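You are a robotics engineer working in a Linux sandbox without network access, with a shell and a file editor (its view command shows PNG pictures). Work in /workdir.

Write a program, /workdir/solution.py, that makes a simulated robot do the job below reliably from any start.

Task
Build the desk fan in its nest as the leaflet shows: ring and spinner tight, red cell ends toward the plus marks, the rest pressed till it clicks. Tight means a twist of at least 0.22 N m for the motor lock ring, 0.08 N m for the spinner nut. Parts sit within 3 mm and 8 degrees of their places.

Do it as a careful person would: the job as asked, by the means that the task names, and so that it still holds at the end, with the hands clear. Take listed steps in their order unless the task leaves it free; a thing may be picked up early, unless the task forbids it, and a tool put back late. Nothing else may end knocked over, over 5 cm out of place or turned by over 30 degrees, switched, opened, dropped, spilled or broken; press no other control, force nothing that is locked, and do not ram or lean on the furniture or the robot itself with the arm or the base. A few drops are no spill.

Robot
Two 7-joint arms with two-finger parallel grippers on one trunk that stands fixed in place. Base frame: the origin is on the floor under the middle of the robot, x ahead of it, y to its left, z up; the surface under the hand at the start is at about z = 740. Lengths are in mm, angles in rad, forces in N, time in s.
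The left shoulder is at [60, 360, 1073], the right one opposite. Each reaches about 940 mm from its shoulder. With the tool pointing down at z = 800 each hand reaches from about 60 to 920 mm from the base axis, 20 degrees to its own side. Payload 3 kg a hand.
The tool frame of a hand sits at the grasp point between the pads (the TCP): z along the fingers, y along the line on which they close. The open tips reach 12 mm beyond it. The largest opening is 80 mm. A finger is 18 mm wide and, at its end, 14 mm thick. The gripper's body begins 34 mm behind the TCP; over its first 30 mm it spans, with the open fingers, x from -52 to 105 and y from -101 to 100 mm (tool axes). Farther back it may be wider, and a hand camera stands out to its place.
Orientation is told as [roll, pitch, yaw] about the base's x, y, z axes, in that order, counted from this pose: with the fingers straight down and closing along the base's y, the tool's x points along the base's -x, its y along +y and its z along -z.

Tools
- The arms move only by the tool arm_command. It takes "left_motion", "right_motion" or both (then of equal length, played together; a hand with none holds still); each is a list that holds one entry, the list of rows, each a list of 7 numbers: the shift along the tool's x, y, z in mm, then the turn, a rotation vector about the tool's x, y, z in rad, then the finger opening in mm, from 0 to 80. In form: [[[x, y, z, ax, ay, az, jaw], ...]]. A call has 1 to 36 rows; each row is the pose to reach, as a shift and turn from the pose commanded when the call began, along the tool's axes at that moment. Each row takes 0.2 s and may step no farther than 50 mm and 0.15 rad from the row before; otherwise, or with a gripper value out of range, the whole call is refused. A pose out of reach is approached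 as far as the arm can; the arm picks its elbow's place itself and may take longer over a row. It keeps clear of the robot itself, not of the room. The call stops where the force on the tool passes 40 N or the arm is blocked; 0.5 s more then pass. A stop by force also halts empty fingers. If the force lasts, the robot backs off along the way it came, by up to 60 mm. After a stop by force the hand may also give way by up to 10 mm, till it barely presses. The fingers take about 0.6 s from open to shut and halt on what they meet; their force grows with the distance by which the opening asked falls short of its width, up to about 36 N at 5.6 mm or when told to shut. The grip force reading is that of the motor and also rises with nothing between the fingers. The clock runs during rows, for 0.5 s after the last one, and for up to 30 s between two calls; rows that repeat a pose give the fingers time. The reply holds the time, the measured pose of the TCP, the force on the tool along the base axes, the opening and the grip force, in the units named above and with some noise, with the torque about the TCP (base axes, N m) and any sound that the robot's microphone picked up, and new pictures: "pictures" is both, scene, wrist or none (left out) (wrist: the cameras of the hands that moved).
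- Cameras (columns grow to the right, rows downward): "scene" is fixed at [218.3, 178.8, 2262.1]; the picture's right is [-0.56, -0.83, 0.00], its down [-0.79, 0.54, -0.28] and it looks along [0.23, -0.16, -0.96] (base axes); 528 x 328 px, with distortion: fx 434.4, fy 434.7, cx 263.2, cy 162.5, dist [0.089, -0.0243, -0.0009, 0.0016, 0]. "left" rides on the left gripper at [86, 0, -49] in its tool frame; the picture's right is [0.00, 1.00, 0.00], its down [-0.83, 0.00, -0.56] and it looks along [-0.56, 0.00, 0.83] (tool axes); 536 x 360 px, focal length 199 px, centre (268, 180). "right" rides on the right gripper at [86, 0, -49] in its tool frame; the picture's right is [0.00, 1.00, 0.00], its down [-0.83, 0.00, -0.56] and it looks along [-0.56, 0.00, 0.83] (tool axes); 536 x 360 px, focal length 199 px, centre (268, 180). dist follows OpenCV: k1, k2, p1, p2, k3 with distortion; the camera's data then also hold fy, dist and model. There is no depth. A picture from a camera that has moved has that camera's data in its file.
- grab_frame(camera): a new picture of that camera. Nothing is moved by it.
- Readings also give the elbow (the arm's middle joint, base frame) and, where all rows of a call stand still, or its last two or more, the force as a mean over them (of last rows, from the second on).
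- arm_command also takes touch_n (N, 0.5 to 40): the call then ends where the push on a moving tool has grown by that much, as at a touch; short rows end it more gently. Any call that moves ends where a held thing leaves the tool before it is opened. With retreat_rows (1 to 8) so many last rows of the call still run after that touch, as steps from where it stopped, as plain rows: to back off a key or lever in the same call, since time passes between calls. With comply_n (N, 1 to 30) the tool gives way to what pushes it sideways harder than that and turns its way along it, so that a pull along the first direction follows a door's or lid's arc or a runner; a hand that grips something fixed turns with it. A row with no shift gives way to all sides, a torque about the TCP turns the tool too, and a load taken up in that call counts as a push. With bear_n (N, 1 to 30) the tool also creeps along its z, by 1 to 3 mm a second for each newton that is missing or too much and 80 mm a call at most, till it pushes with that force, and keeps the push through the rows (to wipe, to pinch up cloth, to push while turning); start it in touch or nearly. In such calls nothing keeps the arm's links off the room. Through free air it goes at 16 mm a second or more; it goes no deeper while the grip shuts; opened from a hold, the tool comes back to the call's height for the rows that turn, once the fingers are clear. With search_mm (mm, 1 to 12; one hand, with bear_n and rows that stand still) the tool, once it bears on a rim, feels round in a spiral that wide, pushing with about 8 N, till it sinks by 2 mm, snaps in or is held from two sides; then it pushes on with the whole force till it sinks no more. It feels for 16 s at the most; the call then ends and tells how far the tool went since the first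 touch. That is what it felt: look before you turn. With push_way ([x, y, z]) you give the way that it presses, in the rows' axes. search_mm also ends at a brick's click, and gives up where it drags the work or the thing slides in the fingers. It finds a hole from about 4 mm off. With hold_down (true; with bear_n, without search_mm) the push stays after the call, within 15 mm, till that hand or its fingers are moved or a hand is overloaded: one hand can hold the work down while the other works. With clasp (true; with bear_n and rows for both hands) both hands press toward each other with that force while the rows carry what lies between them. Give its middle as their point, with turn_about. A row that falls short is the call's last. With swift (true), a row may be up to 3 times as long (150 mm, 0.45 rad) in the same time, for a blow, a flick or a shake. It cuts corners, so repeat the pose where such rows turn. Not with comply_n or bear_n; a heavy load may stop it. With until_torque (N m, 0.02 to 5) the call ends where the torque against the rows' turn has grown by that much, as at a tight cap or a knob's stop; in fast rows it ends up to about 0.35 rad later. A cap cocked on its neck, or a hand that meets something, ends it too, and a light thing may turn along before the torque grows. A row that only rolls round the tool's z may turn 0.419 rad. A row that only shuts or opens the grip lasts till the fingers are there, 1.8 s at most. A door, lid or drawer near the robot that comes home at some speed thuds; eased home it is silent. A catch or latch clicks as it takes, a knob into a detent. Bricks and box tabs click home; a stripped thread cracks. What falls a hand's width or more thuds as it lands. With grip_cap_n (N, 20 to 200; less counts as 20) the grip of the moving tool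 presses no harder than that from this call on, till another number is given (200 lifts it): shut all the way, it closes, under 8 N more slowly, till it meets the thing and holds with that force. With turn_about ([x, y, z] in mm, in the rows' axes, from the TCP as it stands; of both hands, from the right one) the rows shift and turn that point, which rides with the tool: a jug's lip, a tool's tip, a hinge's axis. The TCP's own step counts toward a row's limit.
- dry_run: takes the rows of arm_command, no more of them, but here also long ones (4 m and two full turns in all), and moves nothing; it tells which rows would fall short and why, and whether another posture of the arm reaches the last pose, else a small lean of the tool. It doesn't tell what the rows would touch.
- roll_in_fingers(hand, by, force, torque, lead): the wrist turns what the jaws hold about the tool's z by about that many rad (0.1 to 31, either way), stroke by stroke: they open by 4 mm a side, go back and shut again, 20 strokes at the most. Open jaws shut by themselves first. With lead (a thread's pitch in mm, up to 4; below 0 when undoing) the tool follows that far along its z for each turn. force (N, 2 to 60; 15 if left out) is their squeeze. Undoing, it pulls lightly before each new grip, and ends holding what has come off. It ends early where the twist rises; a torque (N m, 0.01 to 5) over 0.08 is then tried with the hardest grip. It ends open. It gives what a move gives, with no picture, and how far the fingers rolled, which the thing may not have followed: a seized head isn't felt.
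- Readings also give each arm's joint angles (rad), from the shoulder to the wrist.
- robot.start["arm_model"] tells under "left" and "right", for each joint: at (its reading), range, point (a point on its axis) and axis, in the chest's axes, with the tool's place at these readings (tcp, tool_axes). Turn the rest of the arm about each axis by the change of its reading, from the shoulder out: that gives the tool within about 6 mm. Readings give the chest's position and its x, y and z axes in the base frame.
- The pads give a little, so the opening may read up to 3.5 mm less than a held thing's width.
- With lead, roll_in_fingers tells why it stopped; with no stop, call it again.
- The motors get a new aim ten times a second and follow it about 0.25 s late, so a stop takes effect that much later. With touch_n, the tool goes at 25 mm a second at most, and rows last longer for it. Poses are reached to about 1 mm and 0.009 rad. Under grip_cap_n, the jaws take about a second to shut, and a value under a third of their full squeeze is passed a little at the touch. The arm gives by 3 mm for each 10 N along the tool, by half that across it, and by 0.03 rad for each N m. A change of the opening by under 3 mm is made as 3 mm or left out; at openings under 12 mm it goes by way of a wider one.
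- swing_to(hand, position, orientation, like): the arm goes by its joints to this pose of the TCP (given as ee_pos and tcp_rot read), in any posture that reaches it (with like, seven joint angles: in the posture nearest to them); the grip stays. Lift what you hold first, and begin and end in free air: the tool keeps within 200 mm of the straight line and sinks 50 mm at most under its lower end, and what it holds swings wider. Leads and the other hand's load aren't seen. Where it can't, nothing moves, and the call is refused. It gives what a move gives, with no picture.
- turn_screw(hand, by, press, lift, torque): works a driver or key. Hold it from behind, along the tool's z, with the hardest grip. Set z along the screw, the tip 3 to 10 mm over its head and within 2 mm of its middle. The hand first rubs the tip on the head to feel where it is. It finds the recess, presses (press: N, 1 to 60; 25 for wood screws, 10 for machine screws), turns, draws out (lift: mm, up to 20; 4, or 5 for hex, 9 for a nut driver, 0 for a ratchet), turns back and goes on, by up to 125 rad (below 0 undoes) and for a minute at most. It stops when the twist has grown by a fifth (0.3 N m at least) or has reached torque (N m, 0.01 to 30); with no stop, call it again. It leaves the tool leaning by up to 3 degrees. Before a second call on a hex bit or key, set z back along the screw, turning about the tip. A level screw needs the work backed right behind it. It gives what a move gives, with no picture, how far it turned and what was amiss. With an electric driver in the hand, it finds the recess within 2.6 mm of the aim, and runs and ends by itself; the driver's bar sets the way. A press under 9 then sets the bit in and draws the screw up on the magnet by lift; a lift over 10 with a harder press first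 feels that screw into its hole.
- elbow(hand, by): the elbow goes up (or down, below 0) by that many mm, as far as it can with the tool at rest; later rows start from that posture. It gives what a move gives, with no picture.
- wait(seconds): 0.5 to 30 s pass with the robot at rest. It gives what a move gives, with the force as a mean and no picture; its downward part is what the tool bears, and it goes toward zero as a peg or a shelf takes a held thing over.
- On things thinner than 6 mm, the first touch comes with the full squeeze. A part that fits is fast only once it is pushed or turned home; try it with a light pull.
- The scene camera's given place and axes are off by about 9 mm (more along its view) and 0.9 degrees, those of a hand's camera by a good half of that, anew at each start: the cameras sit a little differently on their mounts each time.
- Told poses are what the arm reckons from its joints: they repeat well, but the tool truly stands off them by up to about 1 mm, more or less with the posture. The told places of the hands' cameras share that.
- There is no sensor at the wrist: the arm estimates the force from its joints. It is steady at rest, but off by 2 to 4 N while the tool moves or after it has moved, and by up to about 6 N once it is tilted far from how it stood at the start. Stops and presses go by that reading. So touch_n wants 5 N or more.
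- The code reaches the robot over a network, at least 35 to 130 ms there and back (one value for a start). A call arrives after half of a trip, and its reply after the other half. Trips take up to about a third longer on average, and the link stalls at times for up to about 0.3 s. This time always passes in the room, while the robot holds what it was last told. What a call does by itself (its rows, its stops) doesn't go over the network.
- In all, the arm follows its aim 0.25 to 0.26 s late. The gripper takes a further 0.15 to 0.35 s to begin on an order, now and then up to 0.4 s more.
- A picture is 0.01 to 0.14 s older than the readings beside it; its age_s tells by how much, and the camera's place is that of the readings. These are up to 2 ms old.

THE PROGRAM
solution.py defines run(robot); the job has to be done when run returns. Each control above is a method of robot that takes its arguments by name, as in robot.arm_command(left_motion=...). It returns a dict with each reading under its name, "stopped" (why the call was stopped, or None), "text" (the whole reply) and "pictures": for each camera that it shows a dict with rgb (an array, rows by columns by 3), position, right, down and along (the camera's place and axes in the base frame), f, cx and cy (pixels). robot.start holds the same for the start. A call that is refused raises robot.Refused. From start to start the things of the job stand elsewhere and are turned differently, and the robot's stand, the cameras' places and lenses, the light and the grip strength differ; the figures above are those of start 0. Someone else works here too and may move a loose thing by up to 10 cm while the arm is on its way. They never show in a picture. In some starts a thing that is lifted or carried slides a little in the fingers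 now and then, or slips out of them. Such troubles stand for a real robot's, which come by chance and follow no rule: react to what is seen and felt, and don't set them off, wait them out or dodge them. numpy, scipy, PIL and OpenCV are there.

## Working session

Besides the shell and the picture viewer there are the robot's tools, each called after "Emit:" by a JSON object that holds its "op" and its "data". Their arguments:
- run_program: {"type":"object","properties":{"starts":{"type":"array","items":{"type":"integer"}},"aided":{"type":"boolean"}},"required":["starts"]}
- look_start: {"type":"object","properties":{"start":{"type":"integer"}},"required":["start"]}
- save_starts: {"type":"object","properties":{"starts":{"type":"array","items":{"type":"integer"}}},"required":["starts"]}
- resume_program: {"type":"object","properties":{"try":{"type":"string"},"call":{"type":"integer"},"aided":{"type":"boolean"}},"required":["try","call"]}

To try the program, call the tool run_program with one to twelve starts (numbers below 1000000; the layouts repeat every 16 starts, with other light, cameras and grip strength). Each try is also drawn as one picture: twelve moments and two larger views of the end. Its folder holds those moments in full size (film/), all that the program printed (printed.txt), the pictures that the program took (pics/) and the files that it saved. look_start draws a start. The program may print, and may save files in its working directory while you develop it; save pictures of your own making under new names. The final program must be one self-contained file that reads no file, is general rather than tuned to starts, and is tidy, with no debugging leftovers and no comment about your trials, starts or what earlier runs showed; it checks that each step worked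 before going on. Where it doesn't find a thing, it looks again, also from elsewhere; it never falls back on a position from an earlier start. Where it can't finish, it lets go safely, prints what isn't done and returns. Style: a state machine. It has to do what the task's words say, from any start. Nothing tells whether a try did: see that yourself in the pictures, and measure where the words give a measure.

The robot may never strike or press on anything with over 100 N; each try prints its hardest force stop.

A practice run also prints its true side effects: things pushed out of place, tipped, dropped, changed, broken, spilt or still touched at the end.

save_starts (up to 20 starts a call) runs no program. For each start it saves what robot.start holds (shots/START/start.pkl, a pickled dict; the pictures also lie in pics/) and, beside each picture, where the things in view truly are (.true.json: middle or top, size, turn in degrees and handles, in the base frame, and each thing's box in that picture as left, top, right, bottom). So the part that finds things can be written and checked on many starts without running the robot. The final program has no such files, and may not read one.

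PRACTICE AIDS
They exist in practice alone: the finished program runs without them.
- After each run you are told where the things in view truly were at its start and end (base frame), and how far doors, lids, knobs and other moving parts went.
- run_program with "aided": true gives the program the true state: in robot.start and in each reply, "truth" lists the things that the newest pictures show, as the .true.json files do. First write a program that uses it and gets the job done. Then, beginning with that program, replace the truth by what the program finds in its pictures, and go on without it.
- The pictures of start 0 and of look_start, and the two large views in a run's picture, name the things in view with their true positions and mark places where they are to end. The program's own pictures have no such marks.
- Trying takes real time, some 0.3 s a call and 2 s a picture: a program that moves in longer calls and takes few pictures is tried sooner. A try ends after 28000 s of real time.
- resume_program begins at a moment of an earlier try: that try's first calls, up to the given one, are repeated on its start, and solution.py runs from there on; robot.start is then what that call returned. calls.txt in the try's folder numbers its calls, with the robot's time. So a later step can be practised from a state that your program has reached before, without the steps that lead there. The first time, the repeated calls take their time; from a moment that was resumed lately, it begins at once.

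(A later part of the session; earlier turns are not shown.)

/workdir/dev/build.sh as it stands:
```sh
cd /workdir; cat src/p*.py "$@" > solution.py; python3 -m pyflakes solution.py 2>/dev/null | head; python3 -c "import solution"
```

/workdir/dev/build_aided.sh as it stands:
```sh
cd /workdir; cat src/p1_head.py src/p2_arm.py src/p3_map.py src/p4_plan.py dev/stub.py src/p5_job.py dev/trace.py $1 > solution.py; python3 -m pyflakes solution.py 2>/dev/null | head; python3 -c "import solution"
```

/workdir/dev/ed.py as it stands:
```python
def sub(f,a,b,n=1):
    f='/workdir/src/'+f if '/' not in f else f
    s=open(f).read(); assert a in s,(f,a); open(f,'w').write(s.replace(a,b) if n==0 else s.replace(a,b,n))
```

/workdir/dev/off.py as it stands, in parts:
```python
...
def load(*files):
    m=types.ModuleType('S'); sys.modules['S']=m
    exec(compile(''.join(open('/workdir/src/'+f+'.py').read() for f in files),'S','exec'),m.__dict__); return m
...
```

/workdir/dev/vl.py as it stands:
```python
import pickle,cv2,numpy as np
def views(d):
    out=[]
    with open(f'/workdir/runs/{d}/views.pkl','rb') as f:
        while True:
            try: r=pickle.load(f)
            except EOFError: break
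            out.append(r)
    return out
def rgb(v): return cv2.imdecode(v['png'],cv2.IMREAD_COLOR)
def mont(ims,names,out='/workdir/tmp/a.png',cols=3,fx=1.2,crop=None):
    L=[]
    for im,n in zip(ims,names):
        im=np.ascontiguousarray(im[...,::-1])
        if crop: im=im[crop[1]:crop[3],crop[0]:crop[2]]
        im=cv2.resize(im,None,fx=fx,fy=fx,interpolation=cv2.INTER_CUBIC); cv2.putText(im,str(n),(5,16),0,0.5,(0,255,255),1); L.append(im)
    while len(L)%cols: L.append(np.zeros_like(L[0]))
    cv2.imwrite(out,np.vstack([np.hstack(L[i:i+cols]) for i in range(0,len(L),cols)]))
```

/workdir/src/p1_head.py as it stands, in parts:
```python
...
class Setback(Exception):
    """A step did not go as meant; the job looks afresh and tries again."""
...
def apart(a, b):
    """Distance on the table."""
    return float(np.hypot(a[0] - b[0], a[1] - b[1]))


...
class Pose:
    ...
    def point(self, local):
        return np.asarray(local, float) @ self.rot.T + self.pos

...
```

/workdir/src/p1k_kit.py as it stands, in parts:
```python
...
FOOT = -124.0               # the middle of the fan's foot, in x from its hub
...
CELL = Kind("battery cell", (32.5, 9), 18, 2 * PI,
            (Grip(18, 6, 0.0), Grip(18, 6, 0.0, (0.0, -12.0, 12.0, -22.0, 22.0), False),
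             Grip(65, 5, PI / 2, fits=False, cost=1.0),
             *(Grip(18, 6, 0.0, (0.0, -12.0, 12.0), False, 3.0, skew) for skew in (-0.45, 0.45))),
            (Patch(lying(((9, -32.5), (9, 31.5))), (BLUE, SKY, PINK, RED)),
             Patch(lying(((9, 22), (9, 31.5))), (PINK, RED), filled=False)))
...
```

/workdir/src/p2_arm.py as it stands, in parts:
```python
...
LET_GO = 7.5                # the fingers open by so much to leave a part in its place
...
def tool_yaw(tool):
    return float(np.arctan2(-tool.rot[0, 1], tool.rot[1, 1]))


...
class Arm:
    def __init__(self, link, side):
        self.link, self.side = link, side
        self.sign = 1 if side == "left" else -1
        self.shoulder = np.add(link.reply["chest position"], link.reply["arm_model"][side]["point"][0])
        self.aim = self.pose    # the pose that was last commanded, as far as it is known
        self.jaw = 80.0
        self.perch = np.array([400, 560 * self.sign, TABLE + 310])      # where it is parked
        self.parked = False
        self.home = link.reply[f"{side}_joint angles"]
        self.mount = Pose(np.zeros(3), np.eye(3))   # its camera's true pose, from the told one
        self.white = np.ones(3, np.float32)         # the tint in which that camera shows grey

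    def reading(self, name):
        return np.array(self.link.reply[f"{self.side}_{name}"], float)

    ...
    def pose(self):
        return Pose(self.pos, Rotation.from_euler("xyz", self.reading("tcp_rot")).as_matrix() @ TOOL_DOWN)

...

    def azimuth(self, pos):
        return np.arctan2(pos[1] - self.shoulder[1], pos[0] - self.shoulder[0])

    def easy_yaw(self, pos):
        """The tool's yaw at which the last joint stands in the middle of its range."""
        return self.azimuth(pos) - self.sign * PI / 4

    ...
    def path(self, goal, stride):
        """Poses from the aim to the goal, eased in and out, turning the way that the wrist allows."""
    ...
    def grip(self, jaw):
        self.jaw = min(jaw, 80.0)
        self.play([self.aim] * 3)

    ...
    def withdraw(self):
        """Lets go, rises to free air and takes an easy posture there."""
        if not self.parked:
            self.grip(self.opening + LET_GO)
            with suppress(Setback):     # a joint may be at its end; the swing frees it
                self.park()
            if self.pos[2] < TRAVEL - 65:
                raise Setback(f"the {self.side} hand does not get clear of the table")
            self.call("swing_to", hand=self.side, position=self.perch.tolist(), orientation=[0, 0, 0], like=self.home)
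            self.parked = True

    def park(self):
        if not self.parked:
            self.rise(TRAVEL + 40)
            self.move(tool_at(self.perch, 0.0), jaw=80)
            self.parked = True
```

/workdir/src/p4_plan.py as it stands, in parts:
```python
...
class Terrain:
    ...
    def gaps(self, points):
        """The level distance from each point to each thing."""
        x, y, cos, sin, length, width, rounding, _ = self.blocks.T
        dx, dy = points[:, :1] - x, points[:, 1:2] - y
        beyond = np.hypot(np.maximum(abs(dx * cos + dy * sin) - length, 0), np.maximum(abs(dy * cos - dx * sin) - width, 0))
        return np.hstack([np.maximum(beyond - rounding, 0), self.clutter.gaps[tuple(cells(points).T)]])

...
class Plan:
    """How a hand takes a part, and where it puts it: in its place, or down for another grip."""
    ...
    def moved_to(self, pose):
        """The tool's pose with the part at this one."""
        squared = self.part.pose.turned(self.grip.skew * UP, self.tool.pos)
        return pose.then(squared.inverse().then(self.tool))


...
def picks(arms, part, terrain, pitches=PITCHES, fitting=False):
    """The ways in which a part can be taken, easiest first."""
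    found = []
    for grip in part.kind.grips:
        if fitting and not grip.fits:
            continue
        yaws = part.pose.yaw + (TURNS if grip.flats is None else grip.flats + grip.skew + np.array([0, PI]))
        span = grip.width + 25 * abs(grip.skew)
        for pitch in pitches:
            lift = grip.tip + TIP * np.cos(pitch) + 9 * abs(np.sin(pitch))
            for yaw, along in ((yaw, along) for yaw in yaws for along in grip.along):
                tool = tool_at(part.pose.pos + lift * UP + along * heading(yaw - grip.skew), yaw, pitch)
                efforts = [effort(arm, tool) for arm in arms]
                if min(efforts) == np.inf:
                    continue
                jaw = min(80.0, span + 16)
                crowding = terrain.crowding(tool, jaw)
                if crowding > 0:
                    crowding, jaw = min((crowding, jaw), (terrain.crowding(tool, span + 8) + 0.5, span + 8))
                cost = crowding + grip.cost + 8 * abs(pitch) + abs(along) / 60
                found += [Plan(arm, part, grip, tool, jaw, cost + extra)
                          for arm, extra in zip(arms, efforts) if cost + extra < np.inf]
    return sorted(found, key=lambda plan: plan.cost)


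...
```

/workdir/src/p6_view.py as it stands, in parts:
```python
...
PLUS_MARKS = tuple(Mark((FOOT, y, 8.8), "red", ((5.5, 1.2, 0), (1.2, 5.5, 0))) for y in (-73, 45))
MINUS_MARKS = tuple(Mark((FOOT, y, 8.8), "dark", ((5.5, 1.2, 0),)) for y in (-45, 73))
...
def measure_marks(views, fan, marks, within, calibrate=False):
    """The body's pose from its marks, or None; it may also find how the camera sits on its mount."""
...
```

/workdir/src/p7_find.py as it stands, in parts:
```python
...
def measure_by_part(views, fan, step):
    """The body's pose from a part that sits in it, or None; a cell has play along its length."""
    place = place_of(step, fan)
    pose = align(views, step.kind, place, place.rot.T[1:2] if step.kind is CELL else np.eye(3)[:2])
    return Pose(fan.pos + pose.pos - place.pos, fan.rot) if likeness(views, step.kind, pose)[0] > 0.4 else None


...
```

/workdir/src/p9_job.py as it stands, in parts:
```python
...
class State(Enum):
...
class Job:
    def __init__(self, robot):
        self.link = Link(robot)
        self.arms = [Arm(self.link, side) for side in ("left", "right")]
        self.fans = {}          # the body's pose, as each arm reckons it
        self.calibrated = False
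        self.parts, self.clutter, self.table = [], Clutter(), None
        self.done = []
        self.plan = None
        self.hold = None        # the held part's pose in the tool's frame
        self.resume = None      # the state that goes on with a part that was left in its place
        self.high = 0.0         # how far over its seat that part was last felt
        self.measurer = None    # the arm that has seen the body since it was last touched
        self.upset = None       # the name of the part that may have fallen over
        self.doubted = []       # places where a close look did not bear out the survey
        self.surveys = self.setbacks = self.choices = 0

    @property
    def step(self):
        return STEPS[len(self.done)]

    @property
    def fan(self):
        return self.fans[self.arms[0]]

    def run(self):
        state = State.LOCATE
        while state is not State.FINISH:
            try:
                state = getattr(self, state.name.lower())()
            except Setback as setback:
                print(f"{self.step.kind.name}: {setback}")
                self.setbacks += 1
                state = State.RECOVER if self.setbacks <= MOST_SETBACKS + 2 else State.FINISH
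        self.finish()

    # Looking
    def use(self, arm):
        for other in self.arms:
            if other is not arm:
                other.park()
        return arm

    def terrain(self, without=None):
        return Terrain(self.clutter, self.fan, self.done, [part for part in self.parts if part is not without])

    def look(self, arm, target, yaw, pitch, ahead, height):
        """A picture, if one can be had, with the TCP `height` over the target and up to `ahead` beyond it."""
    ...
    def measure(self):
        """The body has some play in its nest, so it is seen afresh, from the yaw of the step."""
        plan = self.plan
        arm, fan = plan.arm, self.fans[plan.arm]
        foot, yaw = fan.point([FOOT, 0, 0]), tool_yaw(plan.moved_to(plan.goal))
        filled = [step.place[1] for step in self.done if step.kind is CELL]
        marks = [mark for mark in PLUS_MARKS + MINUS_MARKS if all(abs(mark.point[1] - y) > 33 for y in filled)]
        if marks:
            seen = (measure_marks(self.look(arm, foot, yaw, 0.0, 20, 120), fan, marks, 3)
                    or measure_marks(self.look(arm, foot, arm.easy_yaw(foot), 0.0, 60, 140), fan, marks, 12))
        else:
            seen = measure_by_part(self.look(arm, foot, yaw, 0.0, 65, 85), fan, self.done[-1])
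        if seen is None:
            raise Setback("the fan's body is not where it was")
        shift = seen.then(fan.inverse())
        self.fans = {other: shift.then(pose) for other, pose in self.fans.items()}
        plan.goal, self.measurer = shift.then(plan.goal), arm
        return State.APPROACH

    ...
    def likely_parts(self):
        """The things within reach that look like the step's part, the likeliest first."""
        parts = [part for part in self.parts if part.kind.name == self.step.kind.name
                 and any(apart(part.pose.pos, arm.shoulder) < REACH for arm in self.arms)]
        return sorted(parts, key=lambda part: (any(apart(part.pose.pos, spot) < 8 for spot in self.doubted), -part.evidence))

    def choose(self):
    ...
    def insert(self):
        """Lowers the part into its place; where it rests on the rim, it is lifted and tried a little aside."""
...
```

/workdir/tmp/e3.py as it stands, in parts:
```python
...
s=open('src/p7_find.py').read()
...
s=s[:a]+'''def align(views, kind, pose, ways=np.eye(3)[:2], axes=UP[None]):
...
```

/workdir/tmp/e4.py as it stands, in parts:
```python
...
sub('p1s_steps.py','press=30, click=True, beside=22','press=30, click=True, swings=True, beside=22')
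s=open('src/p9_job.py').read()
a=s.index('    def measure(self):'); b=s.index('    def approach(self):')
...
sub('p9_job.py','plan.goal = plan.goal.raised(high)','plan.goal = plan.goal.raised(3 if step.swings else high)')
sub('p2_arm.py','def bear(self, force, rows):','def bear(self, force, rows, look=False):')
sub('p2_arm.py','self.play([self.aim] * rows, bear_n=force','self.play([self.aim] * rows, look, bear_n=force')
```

View /workdir/tmp/a.png

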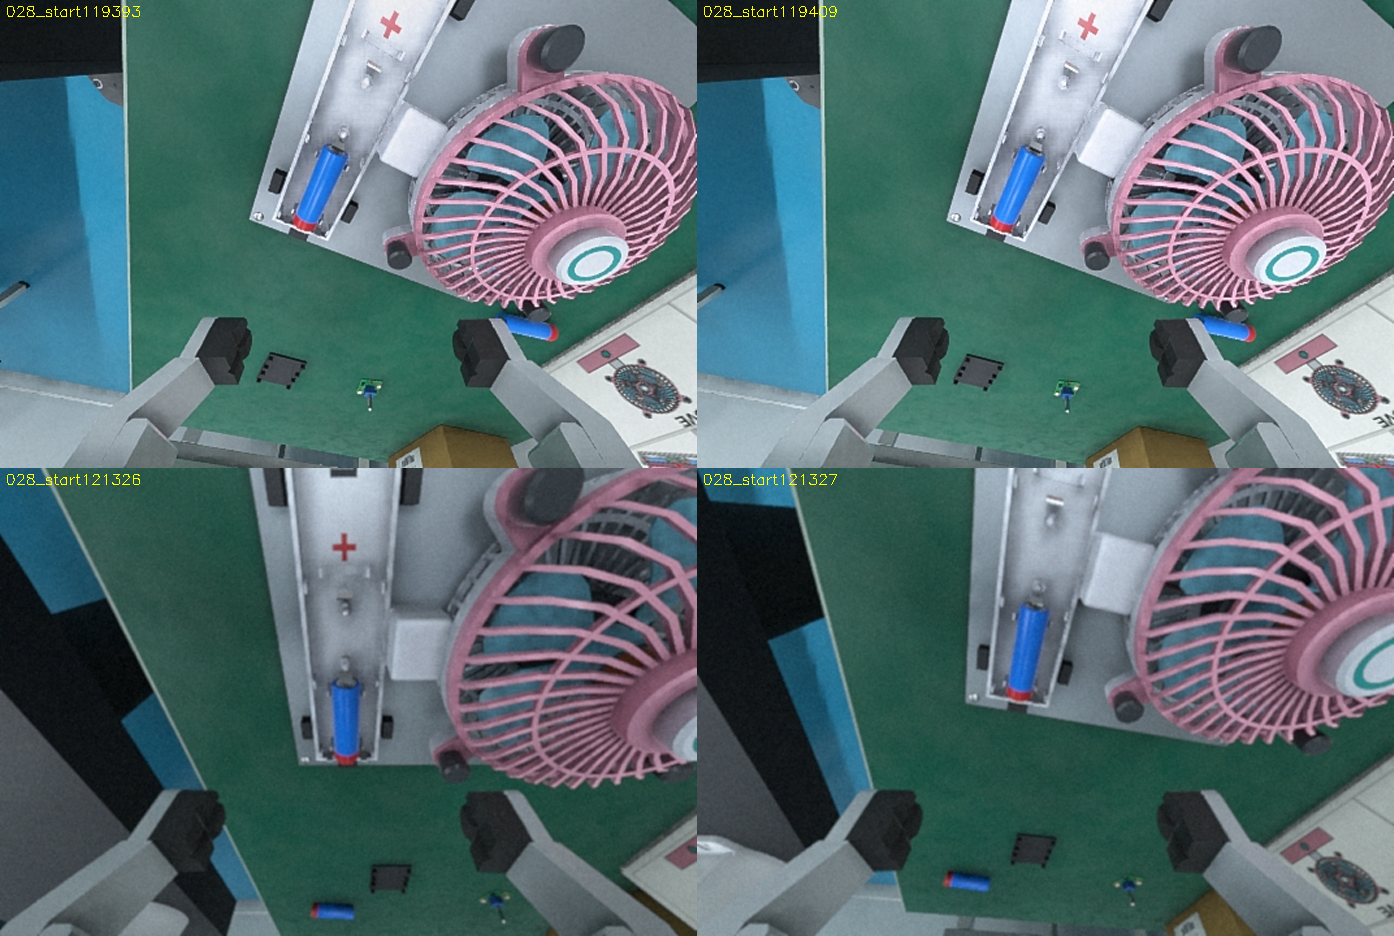

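```bash
cd /workdir; grep -B9 -A6 "SETBACK approach the left" runs/028_start122/trace.txt | cut -c1-330; echo; grep "^# survey\|SETBACK\|^# plan" runs/028_start114/trace.txt | tail -13 | cut -c1-330; echo;  grep -B3 -A1 "left the tool" runs/028_start11[89]/trace.txt | cut -c1-300
```

```text
301 measure:retaining_cap l t=869.4 n=2  p=[696.9, 90.4, 889.6] r=[0.002, -0.002, -2.354] F=[1.0, 0.9, -1.7] Tz=0.01 w=23.2 q3=-2.066 
302 measure:retaining_cap l t=872.8 n=14  p=[525.7, 15.9, 889.9] r=[-0.007, -0.003, -0.79] F=[0.4, -0.7, -1.2] Tz=0.05 w=80.0 q3=-2.033 
303 measure:retaining_cap l t=873.8 n=2 {'pictures': 'wrist'} p=[525.9, 15.6, 859.6] r=[0.002, -0.002, -0.792] F=[-0.3, -0.4, -1.6] Tz=-0.1 w=80.0 q3=-2.058 
# fan left [635.31  28.92] -0.0064 goal [696.42 -32.97]
304 approach:retaining_cap l t=874.6 n=1  p=[525.8, 15.6, 890.7] r=[0.002, -0.004, -0.792] F=[0.0, -0.9, -2.0] Tz=-0.24 w=80.0 q3=-1.99 
305 approach:retaining_cap l t=876.2 n=8  p=[525.8, -89.1, 889.7] r=[-0.002, 0.002, -0.895] F=[-0.9, -0.5, -2.3] Tz=0.07 w=80.0 q3=-1.595 left hand out of reach, approached as far as the arm can: row 4 (row 4: joint 1 at its end (1 is at the shoulder); short by 26.0 mm and 0.035 rad)
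306 approach:retaining_cap l t=877.0 n=6  p=[525.8, -88.9, 889.9] r=[-0.004, 0.002, -0.895] F=[-0.8, -0.5, -2.4] Tz=0.06 w=80.0 q3=-1.595 left hand out of reach, approached as far as the arm can: row 1 (row 1: joint 1 at its end (1 is at the shoulder); short by 13.0 mm and 0.017 rad)
307 approach:retaining_cap l t=877.8 n=6  p=[526.7, -88.6, 890.1] r=[-0.004, 0.002, -0.887] F=[-0.4, -0.6, -1.0] Tz=0.04 w=80.0 q3=-1.595 left hand out of reach, approached as far as the arm can: row 1 (row 1: joint 1 at its end (1 is at the shoulder); short by 13.0 mm and 0.017 rad)
308 approach:retaining_cap l t=878.6 n=6  p=[527.2, -89.5, 889.8] r=[-0.002, 0.002, -0.887] F=[-0.5, -1.1, -1.3] Tz=0.0 w=80.0 q3=-1.595 left hand out of reach, approached as far as the arm can: row 1 (row 1: joint 1 at its end (1 is at the shoulder); short by 14.0 mm and 0.017 rad)
# SETBACK approach the left hand does not get where it should
309 recover:retaining_cap l t=879.8 n=3  p=[527.9, -89.3, 889.9] r=[-0.004, 0.002, -0.887] F=[-0.1, -0.7, -1.8] Tz=-0.01 w=80.0 q3=-1.595 
310 recover:retaining_cap l t=880.5 n=1  p=[527.0, -88.6, 930.8] r=[-0.002, -0.003, -0.887] F=[-1.1, 0.6, -2.4] Tz=0.07 w=80.0 q3=-1.546 
311 recover:retaining_cap l t=884.5 n=17  p=[399.7, 560.9, 1048.6] r=[-0.004, -0.004, -0.002] F=[-0.7, -1.4, -3.6] Tz=0.08 w=80.0 q3=-1.101 
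312 recover:retaining_cap l t=886.8 n=0  p=[399.8, 560.2, 1050.0] r=[-0.002, -0.002, 0.0] F=[-0.3, -0.2, -1.9] Tz=-0.09 w=80.0 q3=-0.541 
313 survey:retaining_cap l t=890.1 n=14 {'pictures': 'wrist'} p=[440.4, 89.0, 1029.5] r=[0.003, 0.299, 0.005] F=[1.4, -0.6, -1.0] Tz=-0.11 w=80.0 q3=0.093 
314 survey:retaining_cap l t=892.3 n=8 {'pictures': 'wrist'} p=[640.5, 88.9, 1028.1] r=[0.005, 0.302, 0.004] F=[0.0, -0.5, -1.6] Tz=0.01 w=80.0 q3=-0.016 

# plan 0 left final [456. 316. 755.] 16 32.0 yaw -1.83 pitch 0.00 -> [574.  17. 790.] yaw -2.36 cost 0.7 cpu 0.3
# plan 0 left final [417. 391. 754.] 30 46.0 yaw -0.79 pitch 0.00 -> [635.  79. 827.] yaw -1.31 cost 0.6 cpu 0.2
# plan 0 right final [ 437. -300.  758.] 18 34.0 yaw 1.72 pitch 0.00 -> [511.  21. 750.] yaw 1.57 cost 1.2 cpu 0.0
# plan 0 right final [ 481. -394.  758.] 18 34.0 yaw 2.61 pitch 0.00 -> [511. 138. 750.] yaw 1.57 cost 1.3 cpu 0.0
# SETBACK approach it is not where it was seen
# survey [(' cover', 0, 631, 518, 1.5), (' board', 0, 756, -305, 1.12), ('d knob', 0, 511, 283, 0.69), ('holder', 0, 562, -265, 0.59)] cpu 4.0
# SETBACK choose it is nowhere to be seen
# survey [(' cover', 0, 631, 518, 1.5), (' board', 0, 757, -305, 0.92), ('y cell', 0, 510, -461, 0.85), ('d knob', 0, 511, 283, 0.73), ('holder', 0, 563, -265, 0.62)] cpu 3.7
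# plan 0 right final [ 511. -461.  758.] 18 34.0 yaw 2.39 pitch 0.00 -> [511. 138. 750.] yaw 1.57 cost 1.3 cpu 0.0
# plan 0 right final [ 757. -305.  767.] 6 22.0 yaw 0.38 pitch 0.00 -> [510.  79. 755.] yaw -0.00 cost 0.6 cpu 0.1
# plan 0 right final [ 757. -304.  767.] 6 22.0 yaw 0.30 pitch 0.00 -> [510.  79. 755.] yaw 2.35 cost 0.6 cpu 0.1
# plan 0 left final [607. 455. 766.] 48 64.0 yaw -1.94 pitch 0.13 -> [510.  78. 756.] yaw -1.57 cost 3.0 cpu 0.0
# plan 0 left final [511. 283. 756.] 24 40.0 yaw -0.00 pitch 0.00 -> [510.  80. 777.] yaw -0.26 cost 0.4 cpu 0.3

runs/028_start118/trace.txt-399 pick:foot_cover l t=961.1 n=2 {'touch_n': 12} p=[527.6, 540.6, 771.0] r=[0.002, 0.126, 0.194] F=[-0.5, -1.1, -0.6] Tz=-0.04 w=63.6 q3=0.068 
runs/028_start118/trace.txt-400 pick:foot_cover l t=961.9 n=1 {'touch_n': 12} p=[527.3, 540.2, 765.9] r=[0.002, 0.126, 0.194] F=[0.7, -0.6, -0.8] Tz=-0.05 w=63.6 q3=0.066 
runs/028_start118/trace.txt-401 pick:foot_cover l t=963.4 n=3  p=[527.1, 540.2, 766.0] r=[0.0, 0.133, 0.192] F=[-0.6, -0.4, 0.4] Tz=-0.03 w=47.3 q3=0.066 
runs/028_start118/trace.txt:402 carry:foot_cover l t=965.0 n=8  p=[526.6, 540.0, 853.4] r=[0.0, 0.129, 0.192] F=[0.2, -0.7, -1.3] Tz=-0.1 w=33.6 q3=0.089 H=71.1 stopped in row 6 (left hand): the held thing left the tool; the commanded pose is now the measured one
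runs/028_start118/trace.txt-# SETBACK carry the part slipped out of the fingers
--
runs/028_start119/trace.txt-373 pick:battery_cell l t=928.9 n=5 {'touch_n': 12} p=[828.8, 61.7, 766.1] r=[0.0, 0.452, -3.042] F=[0.5, -0.9, 0.9] Tz=0.12 w=45.0 q3=0.665 
runs/028_start119/trace.txt-374 pick:battery_cell l t=929.8 n=2 {'touch_n': 12} p=[828.6, 61.7, 761.0] r=[0.0, 0.452, -3.033] F=[-0.5, -1.3, -0.2] Tz=0.09 w=45.0 q3=0.66 
runs/028_start119/trace.txt-375 pick:battery_cell l t=931.6 n=3  p=[828.7, 61.7, 762.0] r=[0.0, 0.452, -3.033] F=[-0.2, -0.9, 2.5] Tz=-0.03 w=16.6 q3=0.66 
runs/028_start119/trace.txt:376 carry:battery_cell l t=933.5 n=6  p=[828.7, 62.1, 840.6] r=[0.0, 0.45, -3.031] F=[0.7, -0.3, -0.9] Tz=-0.07 w=0.0 q3=0.74 H=78.6 stopped in row 6 (left hand): the held thing left the tool; the commanded pose is now the measured one
runs/028_start119/trace.txt-# SETBACK carry the part slipped out of the fingers
```

```bash
cd /workdir; cat > tmp/t_q.py <<'EOF'
import sys,glob,os; sys.path.insert(0,'/workdir/dev')
from vl import *
for d in sorted(glob.glob('/workdir/runs/02[58]_*')):
    V=views(os.path.basename(d)); out=[]
    for h in('left','right'):
        q=np.array([v[h+'_joint angles'] for v in V]); e=np.array([v[h+'_elbow'] for v in V])
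        i=e[:,2].argmin()
        out.append(f"{h[0]} q1 {q[:,0].min():.1f}..{q[:,0].max():.1f} q3 {q[:,2].min():.1f}..{q[:,2].max():.1f} elbow min {e[i].astype(int)} q={np.round(q[i,:4],1)}")
    print(d[-12:],*out,sep=' | ')
import pickle; s=pickle.load(open('/workdir/shots/0/start.pkl','rb')); print(s['arm_model']['left']['range'])
EOF
python3 tmp/t_q.py; grep -c "out of reach" runs/02[58]_*/trace.txt | grep -v ":0"
```

```text
025_start100 | l q1 -0.4..1.0 q3 -0.5..0.9 elbow min [ 212   74 1113] q=[1.  1.2 0.3 0.9] | r q1 -0.4..1.1 q3 -0.4..0.7 elbow min [ 371 -296 1151] q=[0.2 1.1 0.1 1.1]
025_start101 | l q1 -0.6..0.7 q3 -0.3..0.8 elbow min [ 309  151 1102] q=[0.6 1.2 0.3 0.8] | r q1 -0.1..0.9 q3 -0.6..0.5 elbow min [ 378 -300 1111] q=[0.2 1.2 0.  0.9]
025_start102 | l q1 -0.3..1.2 q3 -0.5..0.5 elbow min [ 179   59 1115] q=[ 1.2  1.2 -0.1  0.9] | r q1 -0.4..1.1 q3 -0.5..0.8 elbow min [ 188  -60 1099] q=[1.1 1.3 0.5 0.8]
025_start103 | l q1 -0.5..0.8 q3 -0.3..0.7 elbow min [ 336  187 1102] q=[0.5 1.2 0.3 0.8] | r q1 -0.2..0.9 q3 -0.8..0.7 elbow min [ 374 -272 1098] q=[ 0.3  1.2 -0.2  0.9]
025_start104 | l q1 -0.3..0.6 q3 -0.4..0.6 elbow min [ 337  272 1222] q=[0.3 0.8 0.  1.3] | r q1 -0.4..0.9 q3 -0.6..0.7 elbow min [ 314 -169 1145] q=[0.6 1.1 0.1 0.9]
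025_start105 | l q1 -1.0..0.8 q3 -0.4..0.9 elbow min [ 276  127 1146] q=[0.7 1.1 0.7 1.2] | r q1 -0.7..1.0 q3 -0.6..1.0 elbow min [ 237  -87 1109] q=[0.9 1.2 0.6 0.9]
025_start106 | l q1 -0.4..0.7 q3 -0.5..0.7 elbow min [ 278  131 1155] q=[0.7 1.1 0.3 1.1] | r q1 -0.3..0.8 q3 -0.9..0.7 elbow min [ 365 -269 1141] q=[0.3 1.1 0.1 1. ]
025_start107 | l q1 -0.5..0.6 q3 -0.3..0.9 elbow min [ 373  272 1100] q=[0.2 1.2 0.4 0.9] | r q1 -0.3..0.8 q3 -0.6..0.6 elbow min [ 383 -325 1093] q=[0.1 1.3 0.1 0.8]
025_start108 | l q1 -0.6..1.1 q3 -0.8..0.4 elbow min [ 350  475 1171] q=[-0.2  1.1 -0.6  1.2] | r q1 -0.7..1.0 q3 -0.5..1.2 elbow min [ 371 -435 1140] q=[-0.4  1.2  0.7  0.9]
025_start109 | l q1 -0.3..0.7 q3 -0.3..0.8 elbow min [ 291  136 1124] q=[0.7 1.2 0.3 1. ] | r q1 -0.1..0.9 q3 -0.7..0.6 elbow min [ 369 -263 1109] q=[ 0.4  1.2 -0.3  0.9]
025_start110 | l q1 -0.8..0.6 q3 -0.4..0.8 elbow min [ 369  254 1076] q=[0.2 1.3 0.4 0.9] | r q1 -0.4..0.7 q3 -0.5..0.7 elbow min [ 381 -313 1108] q=[0.1 1.2 0.1 0.9]
025_start111 | l q1 -0.6..1.0 q3 -0.7..0.8 elbow min [ 373  276 1115] q=[ 0.3  1.2 -0.2  0.9] | r q1 -0.6..0.8 q3 -0.6..0.6 elbow min [ 378 -298 1108] q=[0.2 1.2 0.1 0.9]
028_start112 | l q1 -0.6..0.7 q3 -0.5..0.7 elbow min [ 344  225 1159] q=[0.4 1.  0.  0.9] | r q1 -0.3..0.7 q3 -0.6..0.7 elbow min [ 372 -320 1159] q=[ 0.1  1.1 -0.   1.1]
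028_start113 | l q1 -0.3..0.8 q3 -0.3..0.6 elbow min [ 366  286 1159] q=[0.1 1.1 0.4 1.1] | r q1 -0.3..1.1 q3 -0.7..0.5 elbow min [ 362 -244 1116] q=[ 0.4  1.2 -0.2  0.9]
028_start114 | l q1 -0.7..0.8 q3 -0.5..0.7 elbow min [ 320  175 1138] q=[0.6 1.1 0.2 1. ] | r q1 -0.2..1.1 q3 -0.5..0.7 elbow min [ 328 -189 1144] q=[0.5 1.1 0.1 0.9]
028_start115 | l q1 -0.7..0.7 q3 -0.4..0.7 elbow min [ 374  275 1103] q=[0.2 1.2 0.2 1. ] | r q1 -0.3..0.7 q3 -0.4..0.7 elbow min [ 384 -392 1099] q=[-0.2  1.3  0.4  0.9]
028_start116 | l q1 -0.4..1.0 q3 -0.5..0.7 elbow min [ 207   71 1115] q=[1.  1.2 0.2 0.9] | r q1 -0.5..0.8 q3 -0.4..0.7 elbow min [ 371 -298 1152] q=[0.2 1.1 0.1 1.1]
028_start117 | l q1 -0.6..0.7 q3 -0.3..0.8 elbow min [ 306  147 1101] q=[0.7 1.2 0.2 0.8] | r q1 -0.2..0.8 q3 -0.6..0.7 elbow min [ 373 -282 1120] q=[0.2 1.2 0.1 1. ]
028_start118 | l q1 -0.5..1.1 q3 -0.4..0.6 elbow min [ 197   66 1114] q=[1.1 1.2 0.1 0.9] | r q1 -1.7..1.0 q3 -0.5..2.2 elbow min [ 202  -65 1081] q=[0.9 1.4 0.8 0.8]
028_start119 | l q1 -0.5..0.8 q3 -0.3..0.8 elbow min [ 381  312 1104] q=[-0.   1.3  0.7  1.1] | r q1 -0.1..1.2 q3 -1.0..0.5 elbow min [ 371 -261 1096] q=[ 0.4  1.3 -0.4  0.9]
028_start120 | l q1 -0.5..0.6 q3 -0.3..0.7 elbow min [ 337  273 1222] q=[0.3 0.8 0.1 1.3] | r q1 -0.3..0.9 q3 -0.7..0.7 elbow min [ 311 -168 1152] q=[0.6 1.1 0.1 0.9]
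028_start121 | l q1 -0.9..0.9 q3 -0.4..0.8 elbow min [ 297  154 1162] q=[0.7 1.  0.2 1.2] | r q1 -0.4..1.0 q3 -0.5..0.8 elbow min [ 240  -96 1139] q=[0.9 1.1 0.4 0.9]
028_start122 | l q1 -0.4..2.8 q3 -2.5..0.8 elbow min [ 194   64 1107] q=[ 1.3  1.2 -0.5  0.9] | r q1 -2.6..0.8 q3 -0.4..2.7 elbow min [ 342 -209 1138] q=[0.5 1.1 0.1 0.8]
028_start123 | l q1 -0.5..0.6 q3 -0.3..0.8 elbow min [ 374  278 1101] q=[0.2 1.2 0.4 0.9] | r q1 -0.4..0.8 q3 -0.6..0.6 elbow min [ 382 -328 1114] q=[0.1 1.2 0.1 0.9]
[[-2.86234, 2.86234], [-1.72788, 1.72788], [-2.86234, 2.86234], [0.10472, 3.03687], [-2.86234, 2.86234], [-0.57596, 3.12414], [-3.64774, 2.07694]]
runs/028_start122/trace.txt:4
```

```bash
cd /workdir; cat dev/ed.py; cp -r src src_old3; cat > tmp/e.py <<'EOF'
import sys; sys.path.insert(0,'/workdir/dev')
from ed import sub
sub('p9_job.py','''        """The body has some play in its nest, so it is seen afresh, from the yaw of the step."""
        plan = self.plan
        arm, fan = plan.arm, self.fans[plan.arm]
        foot, yaw = fan.point([FOOT, 0, 0]), tool_yaw(plan.moved_to(plan.goal))
        filled = [step.place[1] for step in self.done if step.kind is CELL]
        marks = [mark for mark in PLUS_MARKS + MINUS_MARKS if all(abs(mark.point[1] - y) > 33 for y in filled)]
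        if marks:
            seen = (measure_marks(self.look(arm, foot, yaw, 0.0, 20, 120), fan, marks, 3)
                    or measure_marks(self.look(arm, foot, arm.easy_yaw(foot), 0.0, 60, 140), fan, marks, 12))
        else:
            seen = measure_by_part(self.look(arm, foot, yaw, 0.0, 65, 85), fan, self.done[-1])
        if seen is None:
            raise Setback("the fan's body is not where it was")
''','''        """The body has some play in its nest, so it is seen afresh, at first from the yaw of the step."""
        plan = self.plan
        arm, fan = plan.arm, self.fans[plan.arm]
        filled = [step.place[1] for step in self.done if step.kind is CELL]
        marks = [mark for mark in PLUS_MARKS + MINUS_MARKS if all(abs(mark.point[1] - y) > 33 for y in filled)]
        spot = fan.point([FOOT, np.mean([mark.point[1] for mark in marks] or self.done[-1].place[1]), 0])
        others = [(arm.easy_yaw(spot) + turn, 12) for turn in (0.0, 1.2, -1.2)]
        for yaw, within in [(tool_yaw(plan.moved_to(plan.goal)), 3), *others]:
            if marks:
                seen = measure_marks(self.look(arm, spot, yaw, 0.0, 20, 120), fan, marks, within)
            else:
                seen = measure_by_part(self.look(arm, spot, yaw, 0.0, 65, 85), fan, self.done[-1])
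            if seen:
                break
        else:
            raise Setback("the fan's body is not where it was")
''')
sub('p9_job.py','''                other.park()
        return arm
''','''                other.park()
        if arm.twisted:
            arm.withdraw()
        return arm
''')
sub('p2_arm.py','''        if not self.parked:
            self.grip(self.opening + LET_GO)''','''        if self.twisted or not self.parked:
            self.grip(self.opening + LET_GO)''')
sub('p2_arm.py','''    def azimuth(self, pos):''','''    @property
    def twisted(self):
        """Whether the upper arm has wound itself round, which leaves the shoulder little range."""
        return abs(self.reading("joint angles")[2]) > 1.4

    def azimuth(self, pos):''')
sub('p2_arm.py','''        self.parked = False
        self.home''','''        self.parked = False
        self.failures = 0       # in the present step; they make the other hand the better choice
        self.home''')
sub('p4_plan.py','''                found += [Plan(arm, part, grip, tool, jaw, cost + extra)''','''                found += [Plan(arm, part, grip, tool, jaw, cost + extra + arm.failures ** 2 / 4)''')
sub('p9_job.py','''                self.setbacks += 1
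''','''                self.setbacks += 1
                if self.plan:
                    self.plan.arm.failures += 1
''')
sub('p9_job.py','''        self.setbacks = self.choices = 0
        return State.FINISH if''','''        self.setbacks = self.choices = 0
        for arm in self.arms:
            arm.failures = 0
        return State.FINISH if''')
EOF
python3 tmp/e.py; sh dev/build.sh dev/trace.py; awk 'length>120{print FILENAME": "FNR": "length}' src/*.py
```

```text
def sub(f,a,b,n=1):
    f='/workdir/src/'+f if '/' not in f else f
    s=open(f).read(); assert a in s,(f,a); open(f,'w').write(s.replace(a,b) if n==0 else s.replace(a,b,n))
src/p4_plan.py: 92: 124
src/p9_job.py: 198: 125
```

```bash
cd /workdir; cat > tmp/e.py <<'EOF'
import sys; sys.path.insert(0,'/workdir/dev')
from ed import sub
sub('p4_plan.py','''        beyond = np.hypot(np.maximum(abs(dx * cos + dy * sin) - length, 0), np.maximum(abs(dy * cos - dx * sin) - width, 0))
''','''        along, across = abs(dx * cos + dy * sin), abs(dy * cos - dx * sin)
        beyond = np.hypot(np.maximum(along - length, 0), np.maximum(across - width, 0))
''')
sub('p9_job.py','''        return sorted(parts, key=lambda part: (any(apart(part.pose.pos, spot) < 8 for spot in self.doubted), -part.evidence))
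''','''        doubtful = [part for part in parts if any(apart(part.pose.pos, spot) < 8 for spot in self.doubted)]
        return sorted(parts, key=lambda part: (part in doubtful, -part.evidence))
''')
EOF
python3 tmp/e.py; sh dev/build.sh dev/trace.py
```

```text
(no output)
```

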